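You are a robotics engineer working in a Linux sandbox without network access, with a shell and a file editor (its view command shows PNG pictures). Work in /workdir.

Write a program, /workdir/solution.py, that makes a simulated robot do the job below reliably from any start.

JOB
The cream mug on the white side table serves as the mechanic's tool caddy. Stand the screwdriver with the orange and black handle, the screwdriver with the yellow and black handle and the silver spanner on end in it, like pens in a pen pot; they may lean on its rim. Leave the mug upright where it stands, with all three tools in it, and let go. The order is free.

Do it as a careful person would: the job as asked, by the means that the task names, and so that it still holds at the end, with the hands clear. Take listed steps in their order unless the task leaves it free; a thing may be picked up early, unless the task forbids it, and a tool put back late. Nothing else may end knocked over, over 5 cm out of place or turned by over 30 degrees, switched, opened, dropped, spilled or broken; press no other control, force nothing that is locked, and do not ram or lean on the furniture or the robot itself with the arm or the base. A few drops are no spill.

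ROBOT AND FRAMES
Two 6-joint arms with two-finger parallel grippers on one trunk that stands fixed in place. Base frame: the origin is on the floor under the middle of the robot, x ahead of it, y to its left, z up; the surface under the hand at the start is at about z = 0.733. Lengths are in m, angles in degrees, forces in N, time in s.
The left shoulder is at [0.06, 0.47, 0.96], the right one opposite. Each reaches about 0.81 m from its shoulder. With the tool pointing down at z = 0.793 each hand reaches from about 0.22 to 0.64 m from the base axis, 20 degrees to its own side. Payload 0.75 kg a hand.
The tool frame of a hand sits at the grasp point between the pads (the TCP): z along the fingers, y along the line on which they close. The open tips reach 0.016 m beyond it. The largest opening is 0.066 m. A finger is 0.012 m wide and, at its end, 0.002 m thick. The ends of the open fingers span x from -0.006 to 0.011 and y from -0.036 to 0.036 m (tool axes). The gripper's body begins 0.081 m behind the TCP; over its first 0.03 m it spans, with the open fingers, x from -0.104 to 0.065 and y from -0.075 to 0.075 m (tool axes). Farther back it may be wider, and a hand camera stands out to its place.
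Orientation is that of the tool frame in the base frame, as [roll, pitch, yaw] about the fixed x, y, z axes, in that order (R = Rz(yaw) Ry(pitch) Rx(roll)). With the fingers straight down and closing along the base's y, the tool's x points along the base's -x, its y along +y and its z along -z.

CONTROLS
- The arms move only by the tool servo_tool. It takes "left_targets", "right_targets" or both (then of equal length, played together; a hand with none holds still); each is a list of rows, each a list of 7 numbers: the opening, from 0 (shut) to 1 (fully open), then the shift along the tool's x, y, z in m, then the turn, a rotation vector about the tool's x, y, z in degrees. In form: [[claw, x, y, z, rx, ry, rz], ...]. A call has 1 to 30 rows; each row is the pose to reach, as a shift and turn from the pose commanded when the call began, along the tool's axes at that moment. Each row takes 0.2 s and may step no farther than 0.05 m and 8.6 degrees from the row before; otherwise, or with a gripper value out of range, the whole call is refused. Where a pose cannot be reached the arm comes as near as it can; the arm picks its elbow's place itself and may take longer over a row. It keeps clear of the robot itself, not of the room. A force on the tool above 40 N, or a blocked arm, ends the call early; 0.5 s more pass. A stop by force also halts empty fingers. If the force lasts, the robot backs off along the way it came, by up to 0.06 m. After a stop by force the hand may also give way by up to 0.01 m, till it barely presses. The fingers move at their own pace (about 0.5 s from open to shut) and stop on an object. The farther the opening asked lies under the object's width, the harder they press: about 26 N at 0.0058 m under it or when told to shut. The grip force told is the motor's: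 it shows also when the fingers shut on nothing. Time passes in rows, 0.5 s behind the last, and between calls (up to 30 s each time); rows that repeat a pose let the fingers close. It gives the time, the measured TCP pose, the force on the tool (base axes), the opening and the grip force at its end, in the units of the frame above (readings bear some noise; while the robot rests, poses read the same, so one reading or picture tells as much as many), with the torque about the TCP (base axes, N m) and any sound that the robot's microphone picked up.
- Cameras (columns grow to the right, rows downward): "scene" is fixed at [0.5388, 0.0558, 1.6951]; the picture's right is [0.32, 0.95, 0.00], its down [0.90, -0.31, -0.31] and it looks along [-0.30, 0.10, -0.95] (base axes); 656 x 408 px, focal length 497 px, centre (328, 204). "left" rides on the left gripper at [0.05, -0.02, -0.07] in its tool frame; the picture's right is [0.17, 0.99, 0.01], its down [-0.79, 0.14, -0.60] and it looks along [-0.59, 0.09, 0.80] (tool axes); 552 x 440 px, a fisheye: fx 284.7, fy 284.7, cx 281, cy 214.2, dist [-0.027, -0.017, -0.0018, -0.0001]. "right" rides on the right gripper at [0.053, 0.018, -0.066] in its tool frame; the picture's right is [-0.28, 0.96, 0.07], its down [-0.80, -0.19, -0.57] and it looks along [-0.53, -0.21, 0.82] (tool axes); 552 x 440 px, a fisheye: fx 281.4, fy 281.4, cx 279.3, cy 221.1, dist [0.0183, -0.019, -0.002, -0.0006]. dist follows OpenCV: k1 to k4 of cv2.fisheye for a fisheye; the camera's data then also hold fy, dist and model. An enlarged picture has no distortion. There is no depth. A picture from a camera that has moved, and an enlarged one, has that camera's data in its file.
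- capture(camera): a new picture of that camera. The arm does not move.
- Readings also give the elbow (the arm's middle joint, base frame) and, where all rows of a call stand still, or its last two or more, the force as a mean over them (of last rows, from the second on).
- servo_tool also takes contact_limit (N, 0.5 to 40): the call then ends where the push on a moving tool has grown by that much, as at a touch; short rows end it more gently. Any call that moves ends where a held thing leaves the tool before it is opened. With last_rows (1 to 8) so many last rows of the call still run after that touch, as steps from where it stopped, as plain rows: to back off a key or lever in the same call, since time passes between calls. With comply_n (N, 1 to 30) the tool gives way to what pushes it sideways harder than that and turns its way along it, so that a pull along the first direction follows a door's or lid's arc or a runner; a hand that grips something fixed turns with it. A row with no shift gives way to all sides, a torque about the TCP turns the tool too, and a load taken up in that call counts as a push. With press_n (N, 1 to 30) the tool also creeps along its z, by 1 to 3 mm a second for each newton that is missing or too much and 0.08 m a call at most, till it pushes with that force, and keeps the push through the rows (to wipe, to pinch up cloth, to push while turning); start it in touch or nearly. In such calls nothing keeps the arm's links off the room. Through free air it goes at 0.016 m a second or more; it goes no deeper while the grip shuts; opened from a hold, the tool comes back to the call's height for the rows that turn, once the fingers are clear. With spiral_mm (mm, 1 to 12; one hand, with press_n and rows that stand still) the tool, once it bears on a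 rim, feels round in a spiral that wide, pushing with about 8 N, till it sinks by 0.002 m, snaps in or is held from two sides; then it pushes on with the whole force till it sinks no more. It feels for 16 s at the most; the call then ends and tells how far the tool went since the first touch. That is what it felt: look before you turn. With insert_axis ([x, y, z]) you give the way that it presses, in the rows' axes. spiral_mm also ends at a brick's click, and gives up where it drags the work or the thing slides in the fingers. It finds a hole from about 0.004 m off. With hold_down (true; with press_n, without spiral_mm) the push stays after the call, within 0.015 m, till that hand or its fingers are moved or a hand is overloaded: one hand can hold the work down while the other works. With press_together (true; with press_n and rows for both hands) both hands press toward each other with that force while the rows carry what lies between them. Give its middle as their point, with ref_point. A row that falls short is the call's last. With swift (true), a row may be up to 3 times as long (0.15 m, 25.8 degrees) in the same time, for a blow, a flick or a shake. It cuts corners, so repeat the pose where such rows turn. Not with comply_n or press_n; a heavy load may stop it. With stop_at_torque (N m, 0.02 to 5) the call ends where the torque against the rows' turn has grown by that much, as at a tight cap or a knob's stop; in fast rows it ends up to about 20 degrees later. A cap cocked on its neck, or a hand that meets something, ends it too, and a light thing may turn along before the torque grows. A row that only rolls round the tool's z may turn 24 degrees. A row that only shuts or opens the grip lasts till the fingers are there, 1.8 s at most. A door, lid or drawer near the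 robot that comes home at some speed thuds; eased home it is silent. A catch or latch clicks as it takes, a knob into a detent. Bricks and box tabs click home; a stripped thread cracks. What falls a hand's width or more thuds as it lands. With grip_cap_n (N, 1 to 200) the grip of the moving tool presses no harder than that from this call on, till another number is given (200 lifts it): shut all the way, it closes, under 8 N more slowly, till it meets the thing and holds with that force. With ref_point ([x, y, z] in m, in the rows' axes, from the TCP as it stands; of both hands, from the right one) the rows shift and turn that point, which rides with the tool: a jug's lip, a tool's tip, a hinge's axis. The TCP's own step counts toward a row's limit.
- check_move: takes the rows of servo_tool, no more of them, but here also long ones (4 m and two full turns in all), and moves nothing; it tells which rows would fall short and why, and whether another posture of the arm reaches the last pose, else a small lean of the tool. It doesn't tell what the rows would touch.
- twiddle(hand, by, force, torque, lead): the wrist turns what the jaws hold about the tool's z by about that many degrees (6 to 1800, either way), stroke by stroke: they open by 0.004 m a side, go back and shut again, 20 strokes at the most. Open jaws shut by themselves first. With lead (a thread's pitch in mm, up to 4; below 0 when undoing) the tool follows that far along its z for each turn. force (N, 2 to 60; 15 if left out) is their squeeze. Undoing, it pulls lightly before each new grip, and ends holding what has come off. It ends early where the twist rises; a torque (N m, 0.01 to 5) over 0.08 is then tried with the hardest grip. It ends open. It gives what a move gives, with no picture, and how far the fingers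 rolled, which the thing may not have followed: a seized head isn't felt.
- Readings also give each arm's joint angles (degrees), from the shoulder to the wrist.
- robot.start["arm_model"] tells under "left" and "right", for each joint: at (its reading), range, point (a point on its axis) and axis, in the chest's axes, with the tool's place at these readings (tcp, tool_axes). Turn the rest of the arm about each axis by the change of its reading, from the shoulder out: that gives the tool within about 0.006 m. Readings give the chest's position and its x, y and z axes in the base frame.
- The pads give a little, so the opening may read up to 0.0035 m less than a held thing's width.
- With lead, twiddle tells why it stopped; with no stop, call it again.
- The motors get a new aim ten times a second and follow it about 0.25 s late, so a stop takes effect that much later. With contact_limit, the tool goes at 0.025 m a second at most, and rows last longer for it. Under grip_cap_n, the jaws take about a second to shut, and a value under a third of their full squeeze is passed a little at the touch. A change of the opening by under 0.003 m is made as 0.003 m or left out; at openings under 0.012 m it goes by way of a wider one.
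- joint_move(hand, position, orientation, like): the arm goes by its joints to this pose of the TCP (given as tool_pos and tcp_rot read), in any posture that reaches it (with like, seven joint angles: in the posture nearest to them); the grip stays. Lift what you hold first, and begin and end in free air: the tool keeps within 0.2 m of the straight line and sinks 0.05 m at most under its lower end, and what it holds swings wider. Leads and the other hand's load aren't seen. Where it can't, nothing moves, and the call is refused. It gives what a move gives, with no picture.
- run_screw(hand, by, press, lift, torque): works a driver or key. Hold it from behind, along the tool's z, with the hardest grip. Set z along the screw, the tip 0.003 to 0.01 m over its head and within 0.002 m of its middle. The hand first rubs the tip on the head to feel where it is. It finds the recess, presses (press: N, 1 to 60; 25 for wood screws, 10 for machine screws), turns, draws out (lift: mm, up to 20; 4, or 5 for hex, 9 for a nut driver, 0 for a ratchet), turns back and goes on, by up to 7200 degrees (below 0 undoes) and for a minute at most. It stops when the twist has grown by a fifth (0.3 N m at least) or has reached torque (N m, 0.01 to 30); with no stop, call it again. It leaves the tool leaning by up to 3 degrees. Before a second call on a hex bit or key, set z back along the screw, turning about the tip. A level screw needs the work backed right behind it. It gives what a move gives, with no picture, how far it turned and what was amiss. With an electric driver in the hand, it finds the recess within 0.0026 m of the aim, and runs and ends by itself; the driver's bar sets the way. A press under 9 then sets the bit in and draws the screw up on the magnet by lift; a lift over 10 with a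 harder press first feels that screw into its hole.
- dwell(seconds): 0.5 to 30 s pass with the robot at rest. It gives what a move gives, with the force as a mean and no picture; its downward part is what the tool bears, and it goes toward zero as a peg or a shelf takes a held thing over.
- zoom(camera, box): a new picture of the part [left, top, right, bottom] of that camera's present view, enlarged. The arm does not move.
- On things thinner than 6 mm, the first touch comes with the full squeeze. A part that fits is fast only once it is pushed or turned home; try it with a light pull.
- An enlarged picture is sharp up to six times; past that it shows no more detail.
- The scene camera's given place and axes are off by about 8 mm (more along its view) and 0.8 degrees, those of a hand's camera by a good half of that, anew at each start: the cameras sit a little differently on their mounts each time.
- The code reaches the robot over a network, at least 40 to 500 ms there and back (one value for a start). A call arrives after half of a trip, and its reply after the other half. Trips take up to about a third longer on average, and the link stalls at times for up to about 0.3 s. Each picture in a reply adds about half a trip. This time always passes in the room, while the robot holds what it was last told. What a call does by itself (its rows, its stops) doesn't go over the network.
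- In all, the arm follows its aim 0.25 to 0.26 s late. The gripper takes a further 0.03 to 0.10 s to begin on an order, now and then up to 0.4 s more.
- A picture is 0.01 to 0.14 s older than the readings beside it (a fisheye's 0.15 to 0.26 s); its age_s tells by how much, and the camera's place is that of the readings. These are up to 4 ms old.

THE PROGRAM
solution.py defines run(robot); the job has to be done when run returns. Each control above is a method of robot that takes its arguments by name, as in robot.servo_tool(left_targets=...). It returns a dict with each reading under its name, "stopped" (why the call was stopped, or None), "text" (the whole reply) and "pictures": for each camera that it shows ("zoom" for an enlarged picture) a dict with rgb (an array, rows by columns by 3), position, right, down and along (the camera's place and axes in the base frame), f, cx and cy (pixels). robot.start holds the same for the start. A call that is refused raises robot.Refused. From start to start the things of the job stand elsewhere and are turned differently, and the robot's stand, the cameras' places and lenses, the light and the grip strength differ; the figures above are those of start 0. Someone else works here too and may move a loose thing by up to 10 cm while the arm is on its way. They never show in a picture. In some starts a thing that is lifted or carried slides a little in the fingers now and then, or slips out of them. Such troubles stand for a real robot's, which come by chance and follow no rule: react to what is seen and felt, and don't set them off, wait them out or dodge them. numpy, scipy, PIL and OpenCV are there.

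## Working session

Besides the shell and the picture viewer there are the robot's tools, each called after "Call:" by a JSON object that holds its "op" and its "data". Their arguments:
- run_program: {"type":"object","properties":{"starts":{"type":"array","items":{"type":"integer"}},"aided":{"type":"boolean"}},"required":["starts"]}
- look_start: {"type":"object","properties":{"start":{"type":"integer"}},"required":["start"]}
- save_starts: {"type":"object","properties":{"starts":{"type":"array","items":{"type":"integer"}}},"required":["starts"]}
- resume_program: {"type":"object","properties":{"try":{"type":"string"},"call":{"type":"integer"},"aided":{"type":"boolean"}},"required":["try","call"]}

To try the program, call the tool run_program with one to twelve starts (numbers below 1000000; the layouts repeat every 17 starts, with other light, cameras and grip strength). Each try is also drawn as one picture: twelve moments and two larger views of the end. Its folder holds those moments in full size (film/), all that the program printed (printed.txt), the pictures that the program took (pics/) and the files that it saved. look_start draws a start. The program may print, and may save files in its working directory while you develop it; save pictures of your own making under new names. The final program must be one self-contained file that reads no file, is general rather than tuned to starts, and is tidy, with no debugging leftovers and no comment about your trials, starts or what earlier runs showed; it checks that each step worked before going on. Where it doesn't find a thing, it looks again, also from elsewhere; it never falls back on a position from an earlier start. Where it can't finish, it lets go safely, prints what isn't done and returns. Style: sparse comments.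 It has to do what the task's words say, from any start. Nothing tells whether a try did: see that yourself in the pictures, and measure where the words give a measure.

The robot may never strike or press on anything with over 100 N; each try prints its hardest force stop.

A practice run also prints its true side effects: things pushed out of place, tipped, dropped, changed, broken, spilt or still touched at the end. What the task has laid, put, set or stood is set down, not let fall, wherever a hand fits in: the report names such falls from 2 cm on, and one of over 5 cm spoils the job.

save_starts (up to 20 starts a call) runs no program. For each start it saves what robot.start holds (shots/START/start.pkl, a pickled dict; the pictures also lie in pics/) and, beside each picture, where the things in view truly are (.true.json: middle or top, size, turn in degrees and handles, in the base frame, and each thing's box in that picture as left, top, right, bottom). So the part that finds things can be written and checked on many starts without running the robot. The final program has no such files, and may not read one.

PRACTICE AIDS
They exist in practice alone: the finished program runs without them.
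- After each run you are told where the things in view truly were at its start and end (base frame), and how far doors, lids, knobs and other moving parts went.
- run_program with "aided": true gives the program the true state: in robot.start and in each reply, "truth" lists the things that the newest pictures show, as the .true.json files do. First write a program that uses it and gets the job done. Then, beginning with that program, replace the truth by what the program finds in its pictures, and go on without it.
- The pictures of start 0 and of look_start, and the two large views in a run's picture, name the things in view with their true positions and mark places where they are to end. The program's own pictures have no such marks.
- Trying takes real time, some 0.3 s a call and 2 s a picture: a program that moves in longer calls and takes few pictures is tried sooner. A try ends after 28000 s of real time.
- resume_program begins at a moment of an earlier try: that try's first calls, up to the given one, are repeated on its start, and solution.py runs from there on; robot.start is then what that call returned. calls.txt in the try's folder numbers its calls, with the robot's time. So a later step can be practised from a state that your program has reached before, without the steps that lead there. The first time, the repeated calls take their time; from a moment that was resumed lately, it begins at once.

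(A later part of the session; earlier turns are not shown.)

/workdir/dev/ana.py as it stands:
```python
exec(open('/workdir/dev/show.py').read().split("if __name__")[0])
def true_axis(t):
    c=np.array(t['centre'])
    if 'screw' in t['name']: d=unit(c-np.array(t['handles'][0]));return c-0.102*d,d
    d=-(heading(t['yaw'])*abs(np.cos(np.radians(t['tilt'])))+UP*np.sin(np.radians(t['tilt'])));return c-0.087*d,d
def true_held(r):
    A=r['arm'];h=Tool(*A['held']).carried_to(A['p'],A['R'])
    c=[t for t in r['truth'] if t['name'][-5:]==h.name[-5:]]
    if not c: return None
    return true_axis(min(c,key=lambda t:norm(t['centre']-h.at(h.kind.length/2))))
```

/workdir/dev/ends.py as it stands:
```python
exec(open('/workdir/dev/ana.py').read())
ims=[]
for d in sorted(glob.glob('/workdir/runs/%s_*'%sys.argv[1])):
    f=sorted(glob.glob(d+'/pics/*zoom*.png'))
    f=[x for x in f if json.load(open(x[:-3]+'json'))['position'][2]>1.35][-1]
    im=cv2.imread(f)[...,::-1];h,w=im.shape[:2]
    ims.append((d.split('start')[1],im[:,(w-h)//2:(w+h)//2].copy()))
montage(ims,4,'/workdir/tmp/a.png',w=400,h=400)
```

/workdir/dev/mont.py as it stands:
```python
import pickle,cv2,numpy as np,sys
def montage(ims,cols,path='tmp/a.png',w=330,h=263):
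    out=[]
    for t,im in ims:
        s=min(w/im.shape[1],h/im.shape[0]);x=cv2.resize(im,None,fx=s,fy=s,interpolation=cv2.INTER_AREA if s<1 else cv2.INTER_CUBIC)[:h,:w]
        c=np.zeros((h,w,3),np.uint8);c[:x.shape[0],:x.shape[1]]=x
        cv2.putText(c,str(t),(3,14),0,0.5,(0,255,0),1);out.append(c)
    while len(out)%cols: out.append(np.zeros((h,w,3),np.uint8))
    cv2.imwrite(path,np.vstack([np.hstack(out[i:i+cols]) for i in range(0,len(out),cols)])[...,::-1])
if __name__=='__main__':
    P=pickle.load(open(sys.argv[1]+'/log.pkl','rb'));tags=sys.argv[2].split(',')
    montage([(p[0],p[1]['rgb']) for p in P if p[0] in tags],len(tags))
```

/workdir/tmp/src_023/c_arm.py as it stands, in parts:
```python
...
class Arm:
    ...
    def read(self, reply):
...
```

View /workdir/runs/025_start723/film.png

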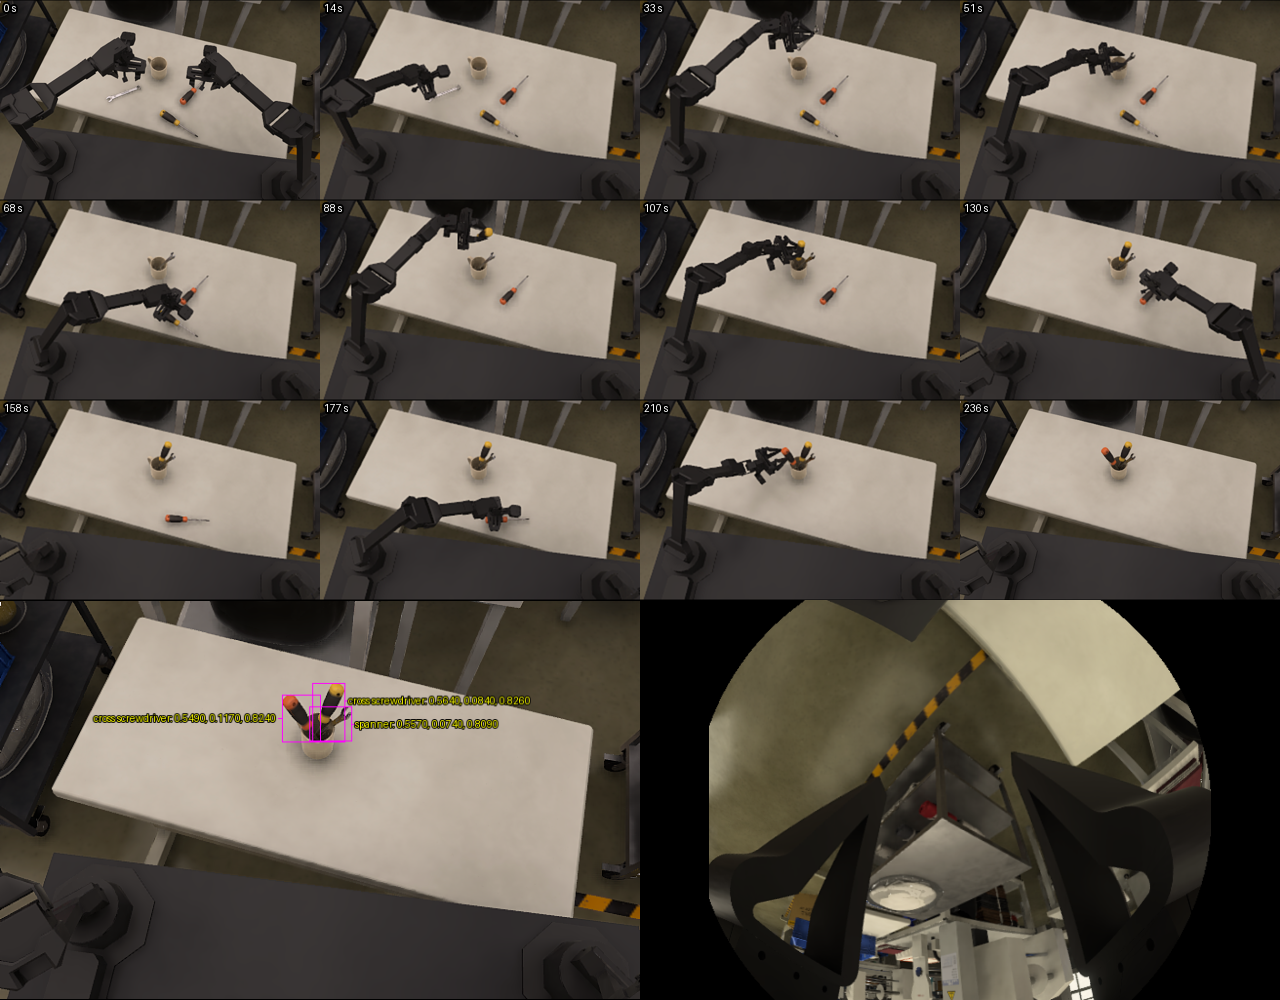

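View /workdir/tmp/a.png

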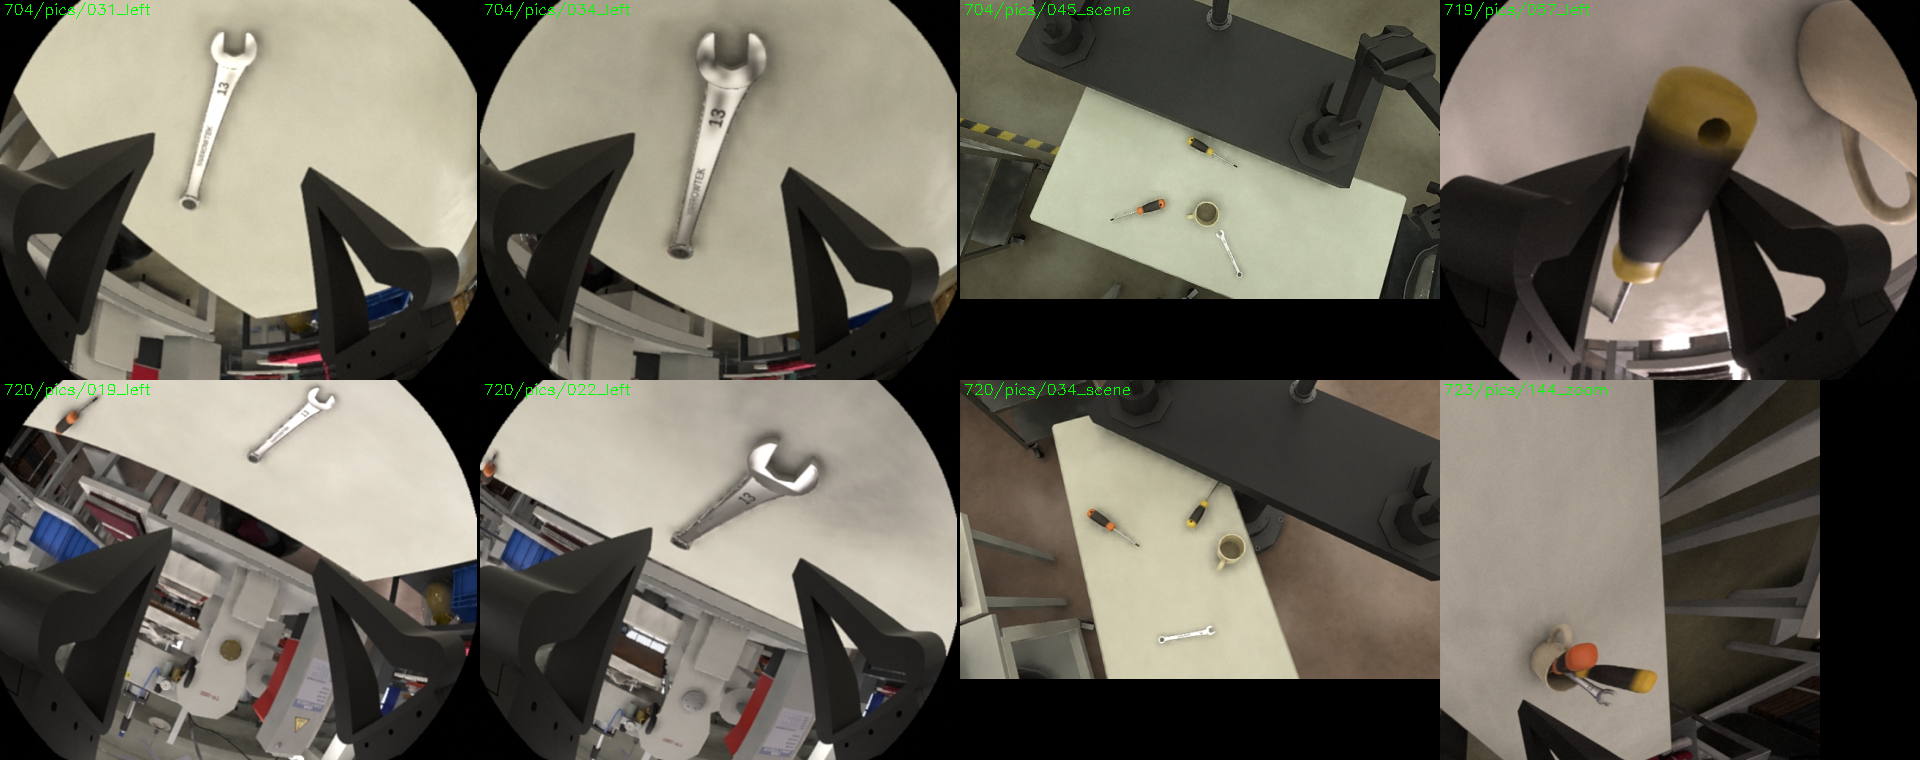

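Call:
{"op": "run_program", "data": {"starts": [5000,5001,5002,5003,5004,5005,5006,5007,5008,5009,5010,5011]}}

```text
start 5000: the program ran to its end; ended at 342 s after 159 calls; force stops 0; side effects: none; picture: runs/026_start5000/film.png
truly, at the start (base frame, m): cross screwdriver middle [0.277, 0.099, 0.741], turned -14.0 degrees; rod pot top [0.27, 0.273, 0.732], turned -141.0 degrees; cross screwdriver middle [0.52, 0.021, 0.741], turned 93.0 degrees; spanner middle [0.488, 0.36, 0.729], turned 23.0 degrees; mug middle [0.256, 0.261, 0.773], turned -141.0 degrees
truly, at the end (base frame, m): cross screwdriver middle [0.281, 0.259, 0.822], turned 130.0 degrees; cross screwdriver middle [0.287, 0.298, 0.822], turned -156.0 degrees; spanner middle [0.252, 0.263, 0.805], turned -161.0 degrees
Setback: the yellow screwdriver lies askew in the fingers
Setback: stopped in row 1 (left hand): the held thing left the tool; the commanded pose is now the measured one
Setback: the orange screwdriver lies askew in the fingers
Setback: stopped in row 1 (left hand): the held thing left the tool; the commanded pose is now the measured one
All three tools stand in the mug.

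start 5001: the program ran to its end; ended at 181 s after 103 calls; force stops 0; side effects: none; picture: runs/026_start5001/film.png
truly, at the start (base frame, m): cross screwdriver middle [0.278, -0.031, 0.754], turned -162.0 degrees; rod pot top [0.368, 0.247, 0.746], turned 177.0 degrees; cross screwdriver middle [0.452, -0.088, 0.754], turned -66.0 degrees; spanner middle [0.503, 0.198, 0.743], turned 135.0 degrees; mug middle [0.35, 0.248, 0.786], turned 177.0 degrees
truly, at the end (base frame, m): cross screwdriver middle [0.382, 0.238, 0.836], turned 153.0 degrees; rod pot top [0.368, 0.247, 0.746], turned 177.0 degrees; cross screwdriver middle [0.353, 0.256, 0.838], turned 12.0 degrees; spanner middle [0.364, 0.226, 0.819], turned -107.0 degrees
Setback: the spanner is not where it was
All three tools stand in the mug.

start 5002: the program ran to its end; ended at 165 s after 95 calls; force stops 0; side effects: none; picture: runs/026_start5002/film.png
truly, at the start (base frame, m): cross screwdriver middle [0.226, 0.106, 0.752], turned 178.0 degrees; rod pot top [0.273, 0.28, 0.744], turned -95.0 degrees; cross screwdriver middle [0.379, 0.028, 0.752], turned -80.0 degrees; spanner middle [0.455, 0.449, 0.741], turned -164.0 degrees; mug middle [0.271, 0.262, 0.784], turned -95.0 degrees
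truly, at the end (base frame, m): cross screwdriver middle [0.287, 0.269, 0.834], turned 132.0 degrees; rod pot top [0.273, 0.281, 0.744], turned -95.0 degrees; cross screwdriver middle [0.261, 0.299, 0.834], turned -29.0 degrees; spanner middle [0.261, 0.262, 0.817], turned -132.0 degrees
All three tools stand in the mug.

start 5003: the program ran to its end; ended at 211 s after 101 calls; force stops 0; side effects: none; picture: runs/026_start5003/film.png
truly, at the start (base frame, m): cross screwdriver middle [0.458, 0.028, 0.741], turned -25.0 degrees; rod pot top [0.373, 0.181, 0.733], turned -12.0 degrees; cross screwdriver middle [0.51, -0.072, 0.741], turned 4.0 degrees; spanner middle [0.404, 0.383, 0.729], turned -77.0 degrees; mug middle [0.391, 0.178, 0.773], turned -12.0 degrees
truly, at the end (base frame, m): cross screwdriver middle [0.39, 0.184, 0.823], turned -180.0 degrees; rod pot top [0.373, 0.181, 0.733], turned -12.0 degrees; cross screwdriver middle [0.351, 0.172, 0.823], turned -22.0 degrees; spanner middle [0.39, 0.195, 0.806], turned 48.0 degrees
Setback: the spanner is not where it was
All three tools stand in the mug.

start 5004: the program ran to its end; ended at 200 s after 104 calls; force stops 0; side effects: none; picture: runs/026_start5004/film.png
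truly, at the start (base frame, m): cross screwdriver middle [0.25, -0.127, 0.749], turned 175.0 degrees; rod pot top [0.366, 0.015, 0.74], turned -4.0 degrees; cross screwdriver middle [0.468, -0.353, 0.749], turned 83.0 degrees; spanner middle [0.594, 0.06, 0.737], turned 124.0 degrees; mug middle [0.384, 0.014, 0.781], turned -4.0 degrees
truly, at the end (base frame, m): cross screwdriver middle [0.378, 0.03, 0.83], turned -140.0 degrees; rod pot top [0.366, 0.015, 0.74], turned -4.0 degrees; cross screwdriver middle [0.351, 0.026, 0.831], turned -55.0 degrees; spanner middle [0.383, 0.002, 0.813], turned -49.0 degrees
Setback: the spanner is not where it was
All three tools stand in the mug.

start 5005: the program ran to its end; ended at 304 s after 134 calls; force stops 0; side effects: none; picture: runs/026_start5005/film.png
truly, at the start (base frame, m): cross screwdriver middle [0.225, 0.154, 0.742], turned 83.0 degrees; rod pot top [0.427, 0.211, 0.734], turned -57.0 degrees; cross screwdriver middle [0.518, -0.014, 0.742], turned -50.0 degrees; spanner middle [0.485, 0.348, 0.731], turned -130.0 degrees; mug middle [0.436, 0.196, 0.774], turned -57.0 degrees
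truly, at the end (base frame, m): cross screwdriver middle [0.413, 0.195, 0.822], turned 53.0 degrees; rod pot top [0.427, 0.211, 0.734], turned -57.0 degrees; cross screwdriver middle [0.424, 0.219, 0.829], turned -25.0 degrees; spanner middle [0.444, 0.224, 0.807], turned 36.0 degrees
Setback: the spanner is not where it was
Setback: stopped in row 14 (left hand): the held thing left the tool; the commanded pose is now the measured one
All three tools stand in the mug.

start 5006: the program ran to its end; ended at 240 s after 124 calls; force stops 0; side effects: none; picture: runs/026_start5006/film.png
truly, at the start (base frame, m): cross screwdriver middle [0.32, 0.052, 0.746], turned -47.0 degrees; rod pot top [0.49, 0.22, 0.738], turned -11.0 degrees; cross screwdriver middle [0.469, -0.092, 0.746], turned -93.0 degrees; spanner middle [0.488, 0.429, 0.735], turned 86.0 degrees; mug middle [0.508, 0.217, 0.778], turned -11.0 degrees
truly, at the end (base frame, m): cross screwdriver middle [0.508, 0.216, 0.828], turned 156.0 degrees; rod pot top [0.49, 0.22, 0.738], turned -11.0 degrees; cross screwdriver middle [0.496, 0.237, 0.828], turned -122.0 degrees; spanner middle [0.489, 0.199, 0.811], turned -103.0 degrees
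Setback: stopped in row 5 (left hand): the held thing left the tool; the commanded pose is now the measured one
All three tools stand in the mug.

start 5007: the program ran to its end; ended at 252 s after 119 calls; force stops 0; side effects: none; picture: runs/026_start5007/film.png
truly, at the start (base frame, m): cross screwdriver middle [0.296, -0.032, 0.744], turned -117.0 degrees; rod pot top [0.549, 0.093, 0.736], turned 51.0 degrees; cross screwdriver middle [0.481, -0.091, 0.744], turned -35.0 degrees; spanner middle [0.418, 0.246, 0.733], turned 121.0 degrees; mug middle [0.56, 0.107, 0.776], turned 51.0 degrees
truly, at the end (base frame, m): cross screwdriver middle [0.563, 0.103, 0.826], turned -150.0 degrees; cross screwdriver middle [0.524, 0.107, 0.826], turned -74.0 degrees; spanner middle [0.559, 0.074, 0.809], turned -72.0 degrees
Setback: the spanner is not where it was
All three tools stand in the mug.

start 5008: the program ran to its end; ended at 291 s after 149 calls; force stops 0; side effects: none; picture: runs/026_start5008/film.png
truly, at the start (base frame, m): cross screwdriver middle [0.297, 0.096, 0.742], turned -55.0 degrees; rod pot top [0.309, 0.283, 0.734], turned 180.0 degrees; cross screwdriver middle [0.509, 0.047, 0.742], turned 157.0 degrees; spanner middle [0.325, 0.439, 0.731], turned -12.0 degrees; mug middle [0.291, 0.284, 0.774], turned 180.0 degrees
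truly, at the end (base frame, m): cross screwdriver middle [0.315, 0.304, 0.823], turned -132.0 degrees; rod pot top [0.309, 0.286, 0.734], turned 175.0 degrees; cross screwdriver middle [0.29, 0.287, 0.823], turned 2.0 degrees; spanner middle [0.326, 0.3, 0.807], turned 28.0 degrees
Setback: the spanner is not where it was
Setback: stopped in row 6 (left hand): the held thing left the tool; the commanded pose is now the measured one
Setback: stopped in row 4 (left hand): the held thing left the tool; the commanded pose is now the measured one
All three tools stand in the mug.

start 5009: the program ran to its end; ended at 250 s after 127 calls; force stops 0; side effects: none; picture: runs/026_start5009/film.png
truly, at the start (base frame, m): cross screwdriver middle [0.417, -0.072, 0.745], turned 82.0 degrees; rod pot top [0.423, 0.27, 0.737], turned 144.0 degrees; cross screwdriver middle [0.517, -0.065, 0.745], turned -96.0 degrees; spanner middle [0.591, 0.462, 0.734], turned 175.0 degrees; mug middle [0.408, 0.28, 0.777], turned 144.0 degrees
truly, at the end (base frame, m): cross screwdriver middle [0.442, 0.275, 0.828], turned 163.0 degrees; rod pot top [0.423, 0.27, 0.737], turned 144.0 degrees; cross screwdriver middle [0.406, 0.274, 0.827], turned 7.0 degrees; spanner middle [0.413, 0.251, 0.809], turned -114.0 degrees
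All three tools stand in the mug.

start 5010: the program ran to its end; ended at 288 s after 132 calls; force stops 0; side effects: none; picture: runs/026_start5010/film.png
truly, at the start (base frame, m): cross screwdriver middle [0.288, 0.026, 0.75], turned 113.0 degrees; rod pot top [0.492, 0.148, 0.742], turned -100.0 degrees; cross screwdriver middle [0.537, -0.01, 0.75], turned 179.0 degrees; spanner middle [0.504, 0.251, 0.738], turned -14.0 degrees; mug middle [0.489, 0.13, 0.782], turned -100.0 degrees
truly, at the end (base frame, m): cross screwdriver middle [0.487, 0.131, 0.831], turned 76.0 degrees; rod pot top [0.491, 0.148, 0.742], turned -100.0 degrees; cross screwdriver middle [0.472, 0.161, 0.832], turned 8.0 degrees; spanner middle [0.513, 0.145, 0.815], turned 5.0 degrees
All three tools stand in the mug.

start 5011: the program ran to its end; ended at 385 s after 193 calls; force stops 0; side effects: none; picture: runs/026_start5011/film.png
truly, at the start (base frame, m): cross screwdriver middle [0.266, -0.005, 0.756], turned 170.0 degrees; rod pot top [0.24, 0.229, 0.748], turned 29.0 degrees; cross screwdriver middle [0.546, 0.031, 0.756], turned 41.0 degrees; spanner middle [0.528, 0.366, 0.745], turned -43.0 degrees; mug middle [0.255, 0.237, 0.788], turned 29.0 degrees
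truly, at the end (base frame, m): cross screwdriver middle [0.252, 0.216, 0.837], turned 143.0 degrees; rod pot top [0.24, 0.229, 0.748], turned 29.0 degrees; cross screwdriver middle [0.224, 0.24, 0.84], turned 5.0 degrees; spanner middle [0.234, 0.208, 0.821], turned -110.0 degrees
Setback: the spanner is not where it was
Setback: the orange screwdriver is not where it was
All three tools stand in the mug.
```

Call:
{"op": "run_program", "data": {"starts": [5012,5013,5014,5015,5016,5017,5018,5019,5020,5021,5022,5023]}}

```text
start 5012: the program ran to its end; ended at 221 s after 108 calls; force stops 0; side effects: none; picture: runs/027_start5012/film.png
truly, at the start (base frame, m): cross screwdriver middle [0.349, -0.056, 0.755], turned -88.0 degrees; rod pot top [0.338, 0.249, 0.747], turned 137.0 degrees; cross screwdriver middle [0.539, -0.004, 0.755], turned 41.0 degrees; spanner middle [0.518, 0.192, 0.744], turned 151.0 degrees; mug middle [0.325, 0.261, 0.787], turned 137.0 degrees
truly, at the end (base frame, m): cross screwdriver middle [0.349, 0.237, 0.837], turned 139.0 degrees; rod pot top [0.338, 0.249, 0.747], turned 137.0 degrees; cross screwdriver middle [0.329, 0.271, 0.837], turned -22.0 degrees; spanner middle [0.331, 0.228, 0.82], turned -116.0 degrees
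All three tools stand in the mug.

start 5013: the program ran to its end; ended at 222 s after 118 calls; force stops 0; side effects: none; picture: runs/027_start5013/film.png
truly, at the start (base frame, m): cross screwdriver middle [0.259, 0.054, 0.757], turned -85.0 degrees; rod pot top [0.305, 0.235, 0.749], turned 83.0 degrees; cross screwdriver middle [0.58, 0.061, 0.757], turned -52.0 degrees; spanner middle [0.464, 0.455, 0.746], turned -2.0 degrees; mug middle [0.307, 0.253, 0.789], turned 83.0 degrees
truly, at the end (base frame, m): cross screwdriver middle [0.291, 0.224, 0.839], turned 48.0 degrees; rod pot top [0.305, 0.235, 0.749], turned 84.0 degrees; cross screwdriver middle [0.306, 0.272, 0.838], turned -80.0 degrees; spanner middle [0.323, 0.222, 0.822], turned -33.0 degrees
Setback: the yellow screwdriver is not where it was
All three tools stand in the mug.

start 5014: the program ran to its end; ended at 312 s after 156 calls; force stops 0; side effects: none; picture: runs/027_start5014/film.png
truly, at the start (base frame, m): cross screwdriver middle [0.379, -0.066, 0.756], turned 103.0 degrees; rod pot top [0.468, 0.214, 0.747], turned -177.0 degrees; cross screwdriver middle [0.507, -0.157, 0.756], turned 79.0 degrees; spanner middle [0.522, 0.356, 0.744], turned 24.0 degrees; mug middle [0.45, 0.214, 0.788], turned -177.0 degrees
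truly, at the end (base frame, m): cross screwdriver middle [0.452, 0.212, 0.837], turned 8.0 degrees; rod pot top [0.469, 0.215, 0.747], turned -177.0 degrees; cross screwdriver middle [0.491, 0.22, 0.839], turned 146.0 degrees; spanner middle [0.458, 0.196, 0.821], turned -111.0 degrees
Setback: the orange screwdriver is not where it was
Setback: the orange screwdriver lies askew in the fingers
All three tools stand in the mug.

start 5015: the program ran to its end; ended at 202 s after 103 calls; force stops 0; side effects: none; picture: runs/027_start5015/film.png
truly, at the start (base frame, m): cross screwdriver middle [0.399, -0.02, 0.749], turned -167.0 degrees; rod pot top [0.405, 0.3, 0.74], turned 152.0 degrees; cross screwdriver middle [0.506, 0.2, 0.749], turned 164.0 degrees; spanner middle [0.319, 0.448, 0.737], turned 143.0 degrees; mug middle [0.389, 0.308, 0.781], turned 152.0 degrees
truly, at the end (base frame, m): cross screwdriver middle [0.393, 0.289, 0.831], turned 32.0 degrees; rod pot top [0.405, 0.3, 0.74], turned 152.0 degrees; cross screwdriver middle [0.423, 0.303, 0.831], turned 167.0 degrees; spanner middle [0.397, 0.28, 0.813], turned -110.0 degrees
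Setback: the spanner is not where it was
All three tools stand in the mug.

start 5016: the program ran to its end; ended at 313 s after 161 calls; force stops 0; side effects: none; picture: runs/027_start5016/film.png
truly, at the start (base frame, m): cross screwdriver middle [0.371, -0.106, 0.747], turned -81.0 degrees; rod pot top [0.573, 0.155, 0.739], turned -100.0 degrees; cross screwdriver middle [0.462, -0.047, 0.747], turned 84.0 degrees; spanner middle [0.452, 0.319, 0.735], turned -53.0 degrees; mug middle [0.57, 0.137, 0.779], turned -100.0 degrees
truly, at the end (base frame, m): cross screwdriver middle [0.576, 0.172, 0.829], turned -97.0 degrees; rod pot top [0.574, 0.154, 0.739], turned -100.0 degrees; cross screwdriver middle [0.567, 0.142, 0.832], turned 110.0 degrees; spanner middle [0.596, 0.153, 0.812], turned -15.0 degrees
Setback: stopped in row 4 (left hand): the held thing left the tool; the commanded pose is now the measured one
Setback: stopped in row 5 (left hand): the held thing left the tool; the commanded pose is now the measured one
All three tools stand in the mug.

start 5017: the program ran to its end; ended at 320 s after 165 calls; force stops 0; side effects: none; picture: runs/027_start5017/film.png
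truly, at the start (base frame, m): cross screwdriver middle [0.277, 0.099, 0.741], turned -14.0 degrees; rod pot top [0.27, 0.273, 0.732], turned -141.0 degrees; cross screwdriver middle [0.52, 0.021, 0.741], turned 93.0 degrees; spanner middle [0.488, 0.36, 0.729], turned 23.0 degrees; mug middle [0.256, 0.261, 0.773], turned -141.0 degrees
truly, at the end (base frame, m): cross screwdriver middle [0.278, 0.256, 0.822], turned 99.0 degrees; rod pot top [0.271, 0.273, 0.732], turned -142.0 degrees; cross screwdriver middle [0.288, 0.281, 0.823], turned -178.0 degrees; spanner middle [0.253, 0.26, 0.806], turned -157.0 degrees
Setback: stopped in row 9 (left hand): the held thing left the tool; the commanded pose is now the measured one
All three tools stand in the mug.

start 5018: the program ran to its end; ended at 188 s after 108 calls; force stops 0; side effects: none; picture: runs/027_start5018/film.png
truly, at the start (base frame, m): cross screwdriver middle [0.278, -0.031, 0.754], turned -162.0 degrees; rod pot top [0.368, 0.247, 0.746], turned 177.0 degrees; cross screwdriver middle [0.452, -0.088, 0.754], turned -66.0 degrees; spanner middle [0.503, 0.198, 0.743], turned 135.0 degrees; mug middle [0.35, 0.248, 0.786], turned 177.0 degrees
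truly, at the end (base frame, m): cross screwdriver middle [0.352, 0.241, 0.836], turned 26.0 degrees; rod pot top [0.368, 0.247, 0.746], turned 177.0 degrees; cross screwdriver middle [0.388, 0.25, 0.838], turned 152.0 degrees; spanner middle [0.357, 0.229, 0.819], turned -117.0 degrees
Setback: stopped in row 3 (left hand): the held thing left the tool; the commanded pose is now the measured one
All three tools stand in the mug.

start 5019: the program ran to its end; ended at 209 s after 104 calls; force stops 0; side effects: none; picture: runs/027_start5019/film.png
truly, at the start (base frame, m): cross screwdriver middle [0.226, 0.106, 0.752], turned 178.0 degrees; rod pot top [0.273, 0.28, 0.744], turned -95.0 degrees; cross screwdriver middle [0.379, 0.028, 0.752], turned -80.0 degrees; spanner middle [0.455, 0.449, 0.741], turned -164.0 degrees; mug middle [0.271, 0.262, 0.784], turned -95.0 degrees
truly, at the end (base frame, m): cross screwdriver middle [0.282, 0.265, 0.834], turned 117.0 degrees; rod pot top [0.273, 0.28, 0.744], turned -95.0 degrees; cross screwdriver middle [0.264, 0.289, 0.838], turned 4.0 degrees; spanner middle [0.261, 0.262, 0.817], turned -131.0 degrees
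Setback: the spanner is not where it was
All three tools stand in the mug.

start 5020: the program ran to its end; ended at 358 s after 177 calls; force stops 0; side effects: none; picture: runs/027_start5020/film.png
truly, at the start (base frame, m): cross screwdriver middle [0.458, 0.028, 0.741], turned -25.0 degrees; rod pot top [0.373, 0.181, 0.733], turned -12.0 degrees; cross screwdriver middle [0.51, -0.072, 0.741], turned 4.0 degrees; spanner middle [0.404, 0.383, 0.729], turned -77.0 degrees; mug middle [0.391, 0.177, 0.773], turned -12.0 degrees
truly, at the end (base frame, m): cross screwdriver middle [0.387, 0.188, 0.825], turned -167.0 degrees; rod pot top [0.373, 0.181, 0.733], turned -12.0 degrees; cross screwdriver middle [0.354, 0.18, 0.823], turned -28.0 degrees; spanner middle [0.388, 0.196, 0.805], turned 44.0 degrees
Setback: the yellow screwdriver lies askew in the fingers
Setback: the yellow screwdriver lies askew in the fingers
Setback: the yellow screwdriver lies askew in the fingers
Setback: stopped in row 1 (left hand): the held thing left the tool; the commanded pose is now the measured one
Setback: stopped in row 5 (right hand): the held thing left the tool; the commanded pose is now the measured one
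Setback: the orange screwdriver lies askew in the fingers
Setback: stopped in row 1 (right hand): the held thing left the tool; the commanded pose is now the measured one
All three tools stand in the mug.

start 5021: the program ran to its end; ended at 197 s after 104 calls; force stops 0; side effects: none; picture: runs/027_start5021/film.png
truly, at the start (base frame, m): cross screwdriver middle [0.25, -0.127, 0.749], turned 175.0 degrees; rod pot top [0.366, 0.015, 0.74], turned -4.0 degrees; cross screwdriver middle [0.468, -0.353, 0.749], turned 83.0 degrees; spanner middle [0.594, 0.06, 0.737], turned 124.0 degrees; mug middle [0.384, 0.014, 0.781], turned -4.0 degrees
truly, at the end (base frame, m): cross screwdriver middle [0.375, 0.031, 0.831], turned -137.0 degrees; rod pot top [0.366, 0.015, 0.74], turned -4.0 degrees; cross screwdriver middle [0.355, 0.014, 0.834], turned -4.0 degrees; spanner middle [0.38, -0.001, 0.813], turned -51.0 degrees
Setback: the spanner is not where it was
All three tools stand in the mug.

start 5022: the program ran to its end; ended at 227 s after 120 calls; force stops 0; side effects: none; picture: runs/027_start5022/film.png
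truly, at the start (base frame, m): cross screwdriver middle [0.225, 0.154, 0.742], turned 83.0 degrees; cross screwdriver middle [0.518, -0.014, 0.742], turned -50.0 degrees; spanner middle [0.485, 0.348, 0.731], turned -130.0 degrees; mug middle [0.436, 0.196, 0.774], turned -57.0 degrees
truly, at the end (base frame, m): cross screwdriver middle [0.407, 0.221, 0.822], turned -52.0 degrees; rod pot top [0.426, 0.211, 0.734], turned -57.0 degrees; cross screwdriver middle [0.43, 0.192, 0.826], turned 149.0 degrees; spanner middle [0.443, 0.225, 0.807], turned 32.0 degrees
Setback: the spanner is not where it was
All three tools stand in the mug.

start 5023: the program ran to its end; ended at 210 s after 109 calls; force stops 0; side effects: none; picture: runs/027_start5023/film.png
truly, at the start (base frame, m): cross screwdriver middle [0.32, 0.052, 0.746], turned -47.0 degrees; rod pot top [0.49, 0.22, 0.738], turned -11.0 degrees; cross screwdriver middle [0.469, -0.092, 0.746], turned -93.0 degrees; spanner middle [0.488, 0.429, 0.735], turned 86.0 degrees; mug middle [0.508, 0.217, 0.778], turned -11.0 degrees
truly, at the end (base frame, m): cross screwdriver middle [0.508, 0.216, 0.828], turned 155.0 degrees; rod pot top [0.49, 0.22, 0.738], turned -11.0 degrees; cross screwdriver middle [0.479, 0.227, 0.832], turned 19.0 degrees; spanner middle [0.487, 0.199, 0.811], turned -109.0 degrees
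All three tools stand in the mug.
```

```bash
cd /workdir && python dev/ends.py 026; cp tmp/a.png tmp/e026.png; python dev/ends.py 027; cp tmp/a.png tmp/e027.png; for s in 026_start5000 027_start5020 026_start5011 027_start5014; do ls runs/$s/pics | grep png | sed 's/.png//' | tr '\n' ' '; echo; echo; done
```

```text
000_left 000_right 000_scene 004_scene 005_zoom 008_left 011_left 019_left 022_left 025_left 029_left 034_left 042_scene 043_zoom 046_left 049_left 068_scene 069_zoom 072_left 075_left 083_left 087_scene 088_zoom 091_left 094_left 101_left 104_left 107_left 111_left 115_left 121_scene 122_zoom 125_right 128_right 142_scene 143_zoom 145_left 148_left 155_left 159_scene 160_zoom 162_left 165_left 172_left 174_left 178_left 181_left 185_left 191_scene 192_zoom 

000_left 000_right 000_scene 004_scene 005_zoom 008_left 011_left 019_left 023_left 027_left 030_left 035_left 043_scene 044_zoom 047_left 050_left 058_left 068_scene 069_zoom 072_left 075_left 083_left 092_scene 093_zoom 095_left 099_left 106_left 109_scene 110_zoom 112_left 115_left 122_left 126_left 129_left 133_left 137_left 144_scene 145_zoom 147_right 150_right 157_right 161_scene 162_zoom 164_right 167_right 174_right 177_scene 178_zoom 180_right 183_right 190_right 192_right 195_right 199_right 203_right 209_scene 210_zoom 

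000_left 000_right 000_scene 004_scene 006_left 009_left 010_zoom 013_left 015_left 019_scene 021_left 024_left 025_zoom 028_left 031_left 048_scene 050_left 053_left 054_zoom 057_left 060_left 068_left 071_left 074_left 078_left 083_left 089_scene 091_left 093_left 094_zoom 098_left 101_left 110_left 114_left 117_left 121_left 125_left 131_scene 133_left 135_left 136_zoom 139_left 141_scene 143_left 145_left 146_zoom 150_right 153_right 167_scene 169_left 171_left 172_zoom 174_left 178_left 184_left 187_left 190_left 193_left 197_left 203_scene 205_left 207_left 209_left 213_right 215_right 217_right 218_zoom 221_scene 223_left 225_left 226_zoom 

000_left 000_right 000_scene 004_scene 005_zoom 008_left 011_left 019_left 023_left 027_left 030_left 035_left 042_scene 043_zoom 046_right 049_right 066_scene 067_zoom 070_left 073_left 081_left 083_left 087_left 090_left 095_left 101_scene 102_zoom 104_right 108_right 111_scene 112_zoom 114_right 118_right 132_scene 133_zoom 135_left 138_left 145_left 153_scene 154_zoom 156_left 159_left 166_left 168_left 171_left 175_left 179_left 185_scene 186_zoom 
Traceback (most recent call last):
  File "/workdir/dev/ends.py", line 5, in <module>
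    f=[x for x in f if json.load(open(x[:-3]+'json'))['position'][2]>1.35][-1]
      ~~~~~~~~~~~~~~~~~~~~~~~~~~~~~~~~~~~~~~~~~~~~~~~~~~~~~~~~~~~~~~~~~~~~^^^^
IndexError: list index out of range
```

View /workdir/tmp/e026.png

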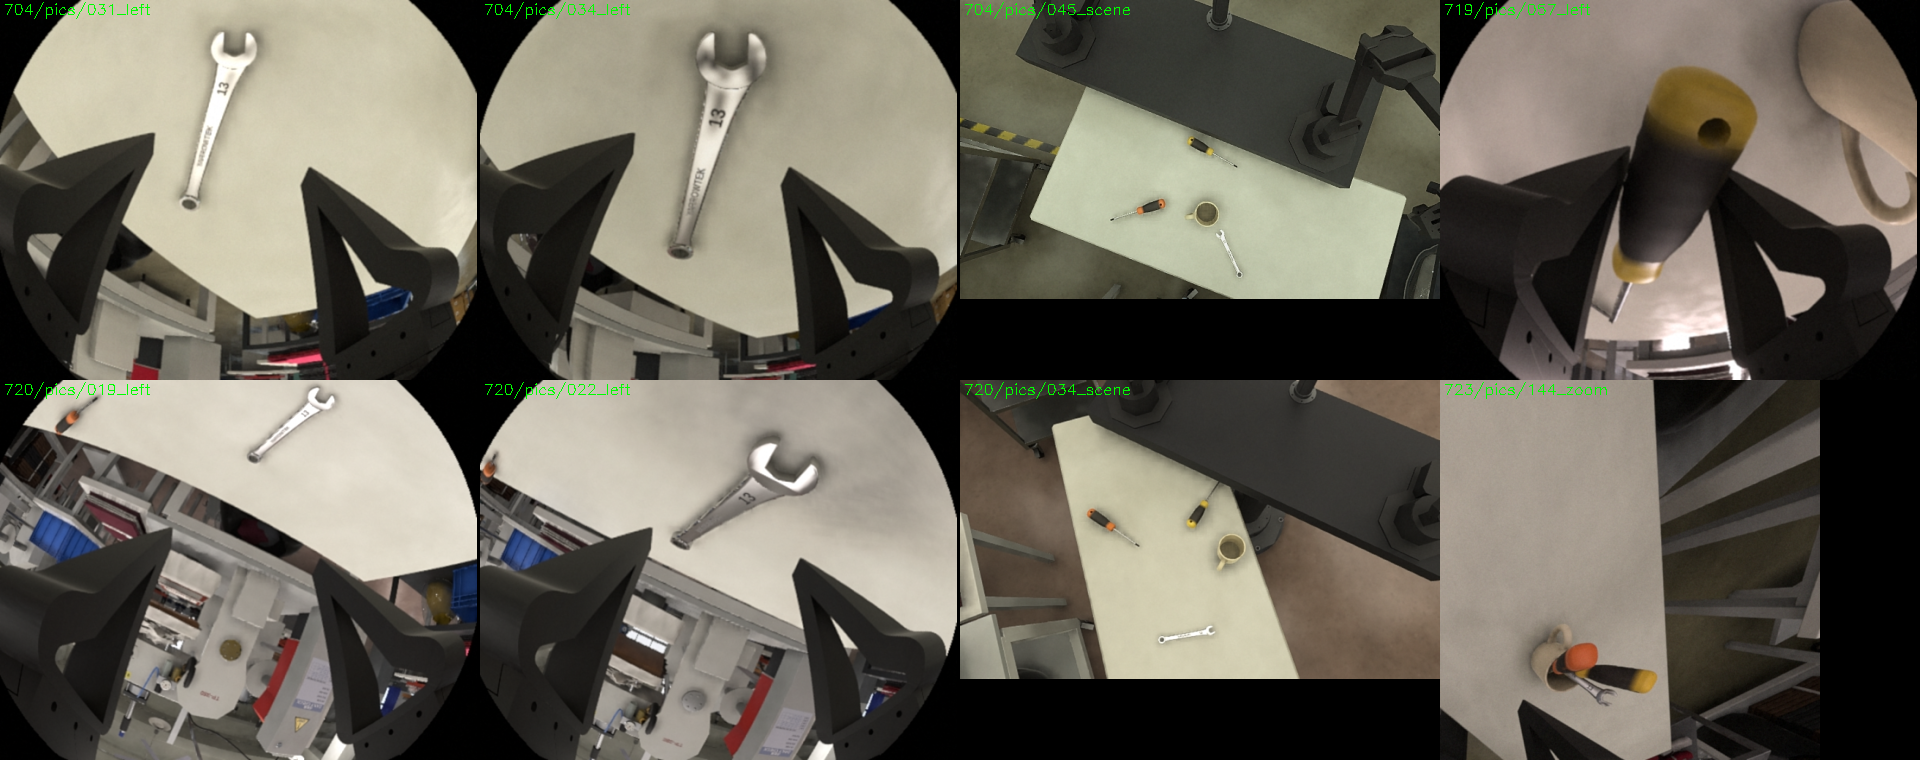

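View /workdir/tmp/e027.png

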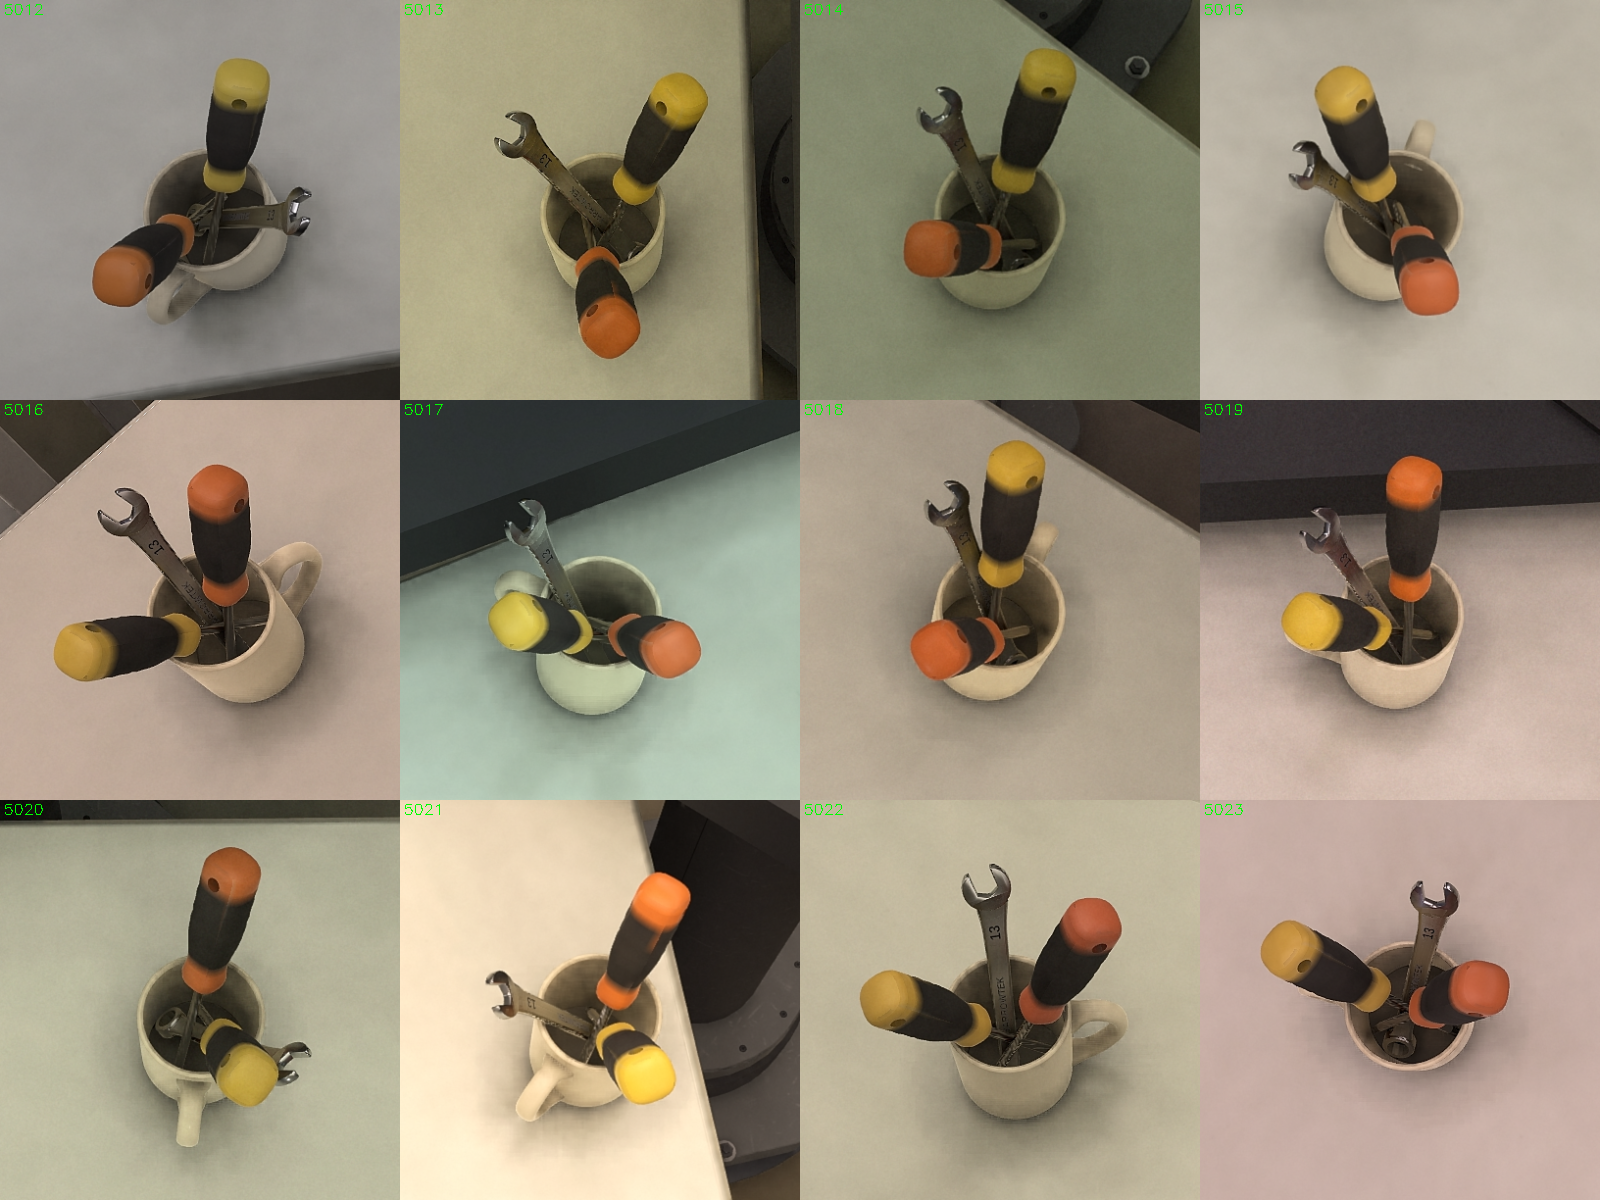

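```bash
cd /workdir && sed -i "s/    f=\[x for x in f if json.*/    f=f[-1]/" dev/ends.py && python dev/ends.py 026; cp tmp/a.png tmp/e026.png
python - <<'P'
exec(open('/workdir/dev/ana.py').read())
L=['026_start5011/pics/004_scene','026_start5011/pics/221_scene','026_start5000/pics/083_left','026_start5000/pics/155_left','027_start5020/pics/058_left','027_start5020/pics/083_left','027_start5020/pics/106_left','027_start5020/pics/122_left','027_start5020/pics/157_right','027_start5020/pics/174_right','027_start5014/pics/145_left','027_start5014/pics/166_left']
montage([(l[9:],cv2.imread('/workdir/runs/'+l+'.png')[...,::-1].copy()) for l in L],4,'/workdir/tmp/a.png',w=480,h=380)
P
cat dev/common.py | head -40
```

```text
import sys,pickle,json,time,glob
sys.path.insert(0,'/workdir/dev')
from mont import montage
for f in sorted(glob.glob('/workdir/src/*.py')): exec(compile(open(f).read(),f,'exec'))
np.set_printoptions(precision=4,suppress=True,linewidth=200)
def truth_world(T):
    w=World();names=iter(['yellow screwdriver','orange screwdriver'])
    for t in T:
        if t['name']=='rod pot': w.mug=np.array(t['top'])-0.007*UP;w.height=w.mug[2];w.mug_handle=heading(t['yaw'])
    for t in T:
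        if t['name']=='spanner': w.lying['spanner']=flat_tool('spanner',np.array(t['centre']),t['yaw']+180,w.height)
        if 'screw' in t['name']: n=next(names);w.lying[n]=flat_tool(n,np.array(t['centre']),t['yaw'],w.height)
    return w
def dots(im,v,P,c=(0,255,0),r=1):
    for u in v.project(P).reshape(-1,2):
        if np.abs(u).max()<5000: cv2.circle(im,tuple(np.round(u*4).astype(int)),r*4,c,-1,cv2.LINE_AA,2)
def draw_tool(im,v,t,c=(0,255,0),r=1):
    if t.kind is SPANNER: dots(im,v,t.end+np.vstack([SPANNER_BODY[0],SPANNER_HOLE[0],SPANNER_JAW[0]])@t.axes.T,c,r)
    else:
        s=np.linspace(0,0.204,35);sd=unit(np.cross(t.axis,v.eye-t.end))
        for k in (1,-1): dots(im,v,t.along(s)+k*DRIVER.radius(s)[:,None]*sd,c,r)
def draw_mug(im,v,m,c=(0,255,0),r=1): dots(im,v,m+0.094*UP+MUG_INNER*RIM,c,r)
def wrap(a): return (a+180)%360-180
```

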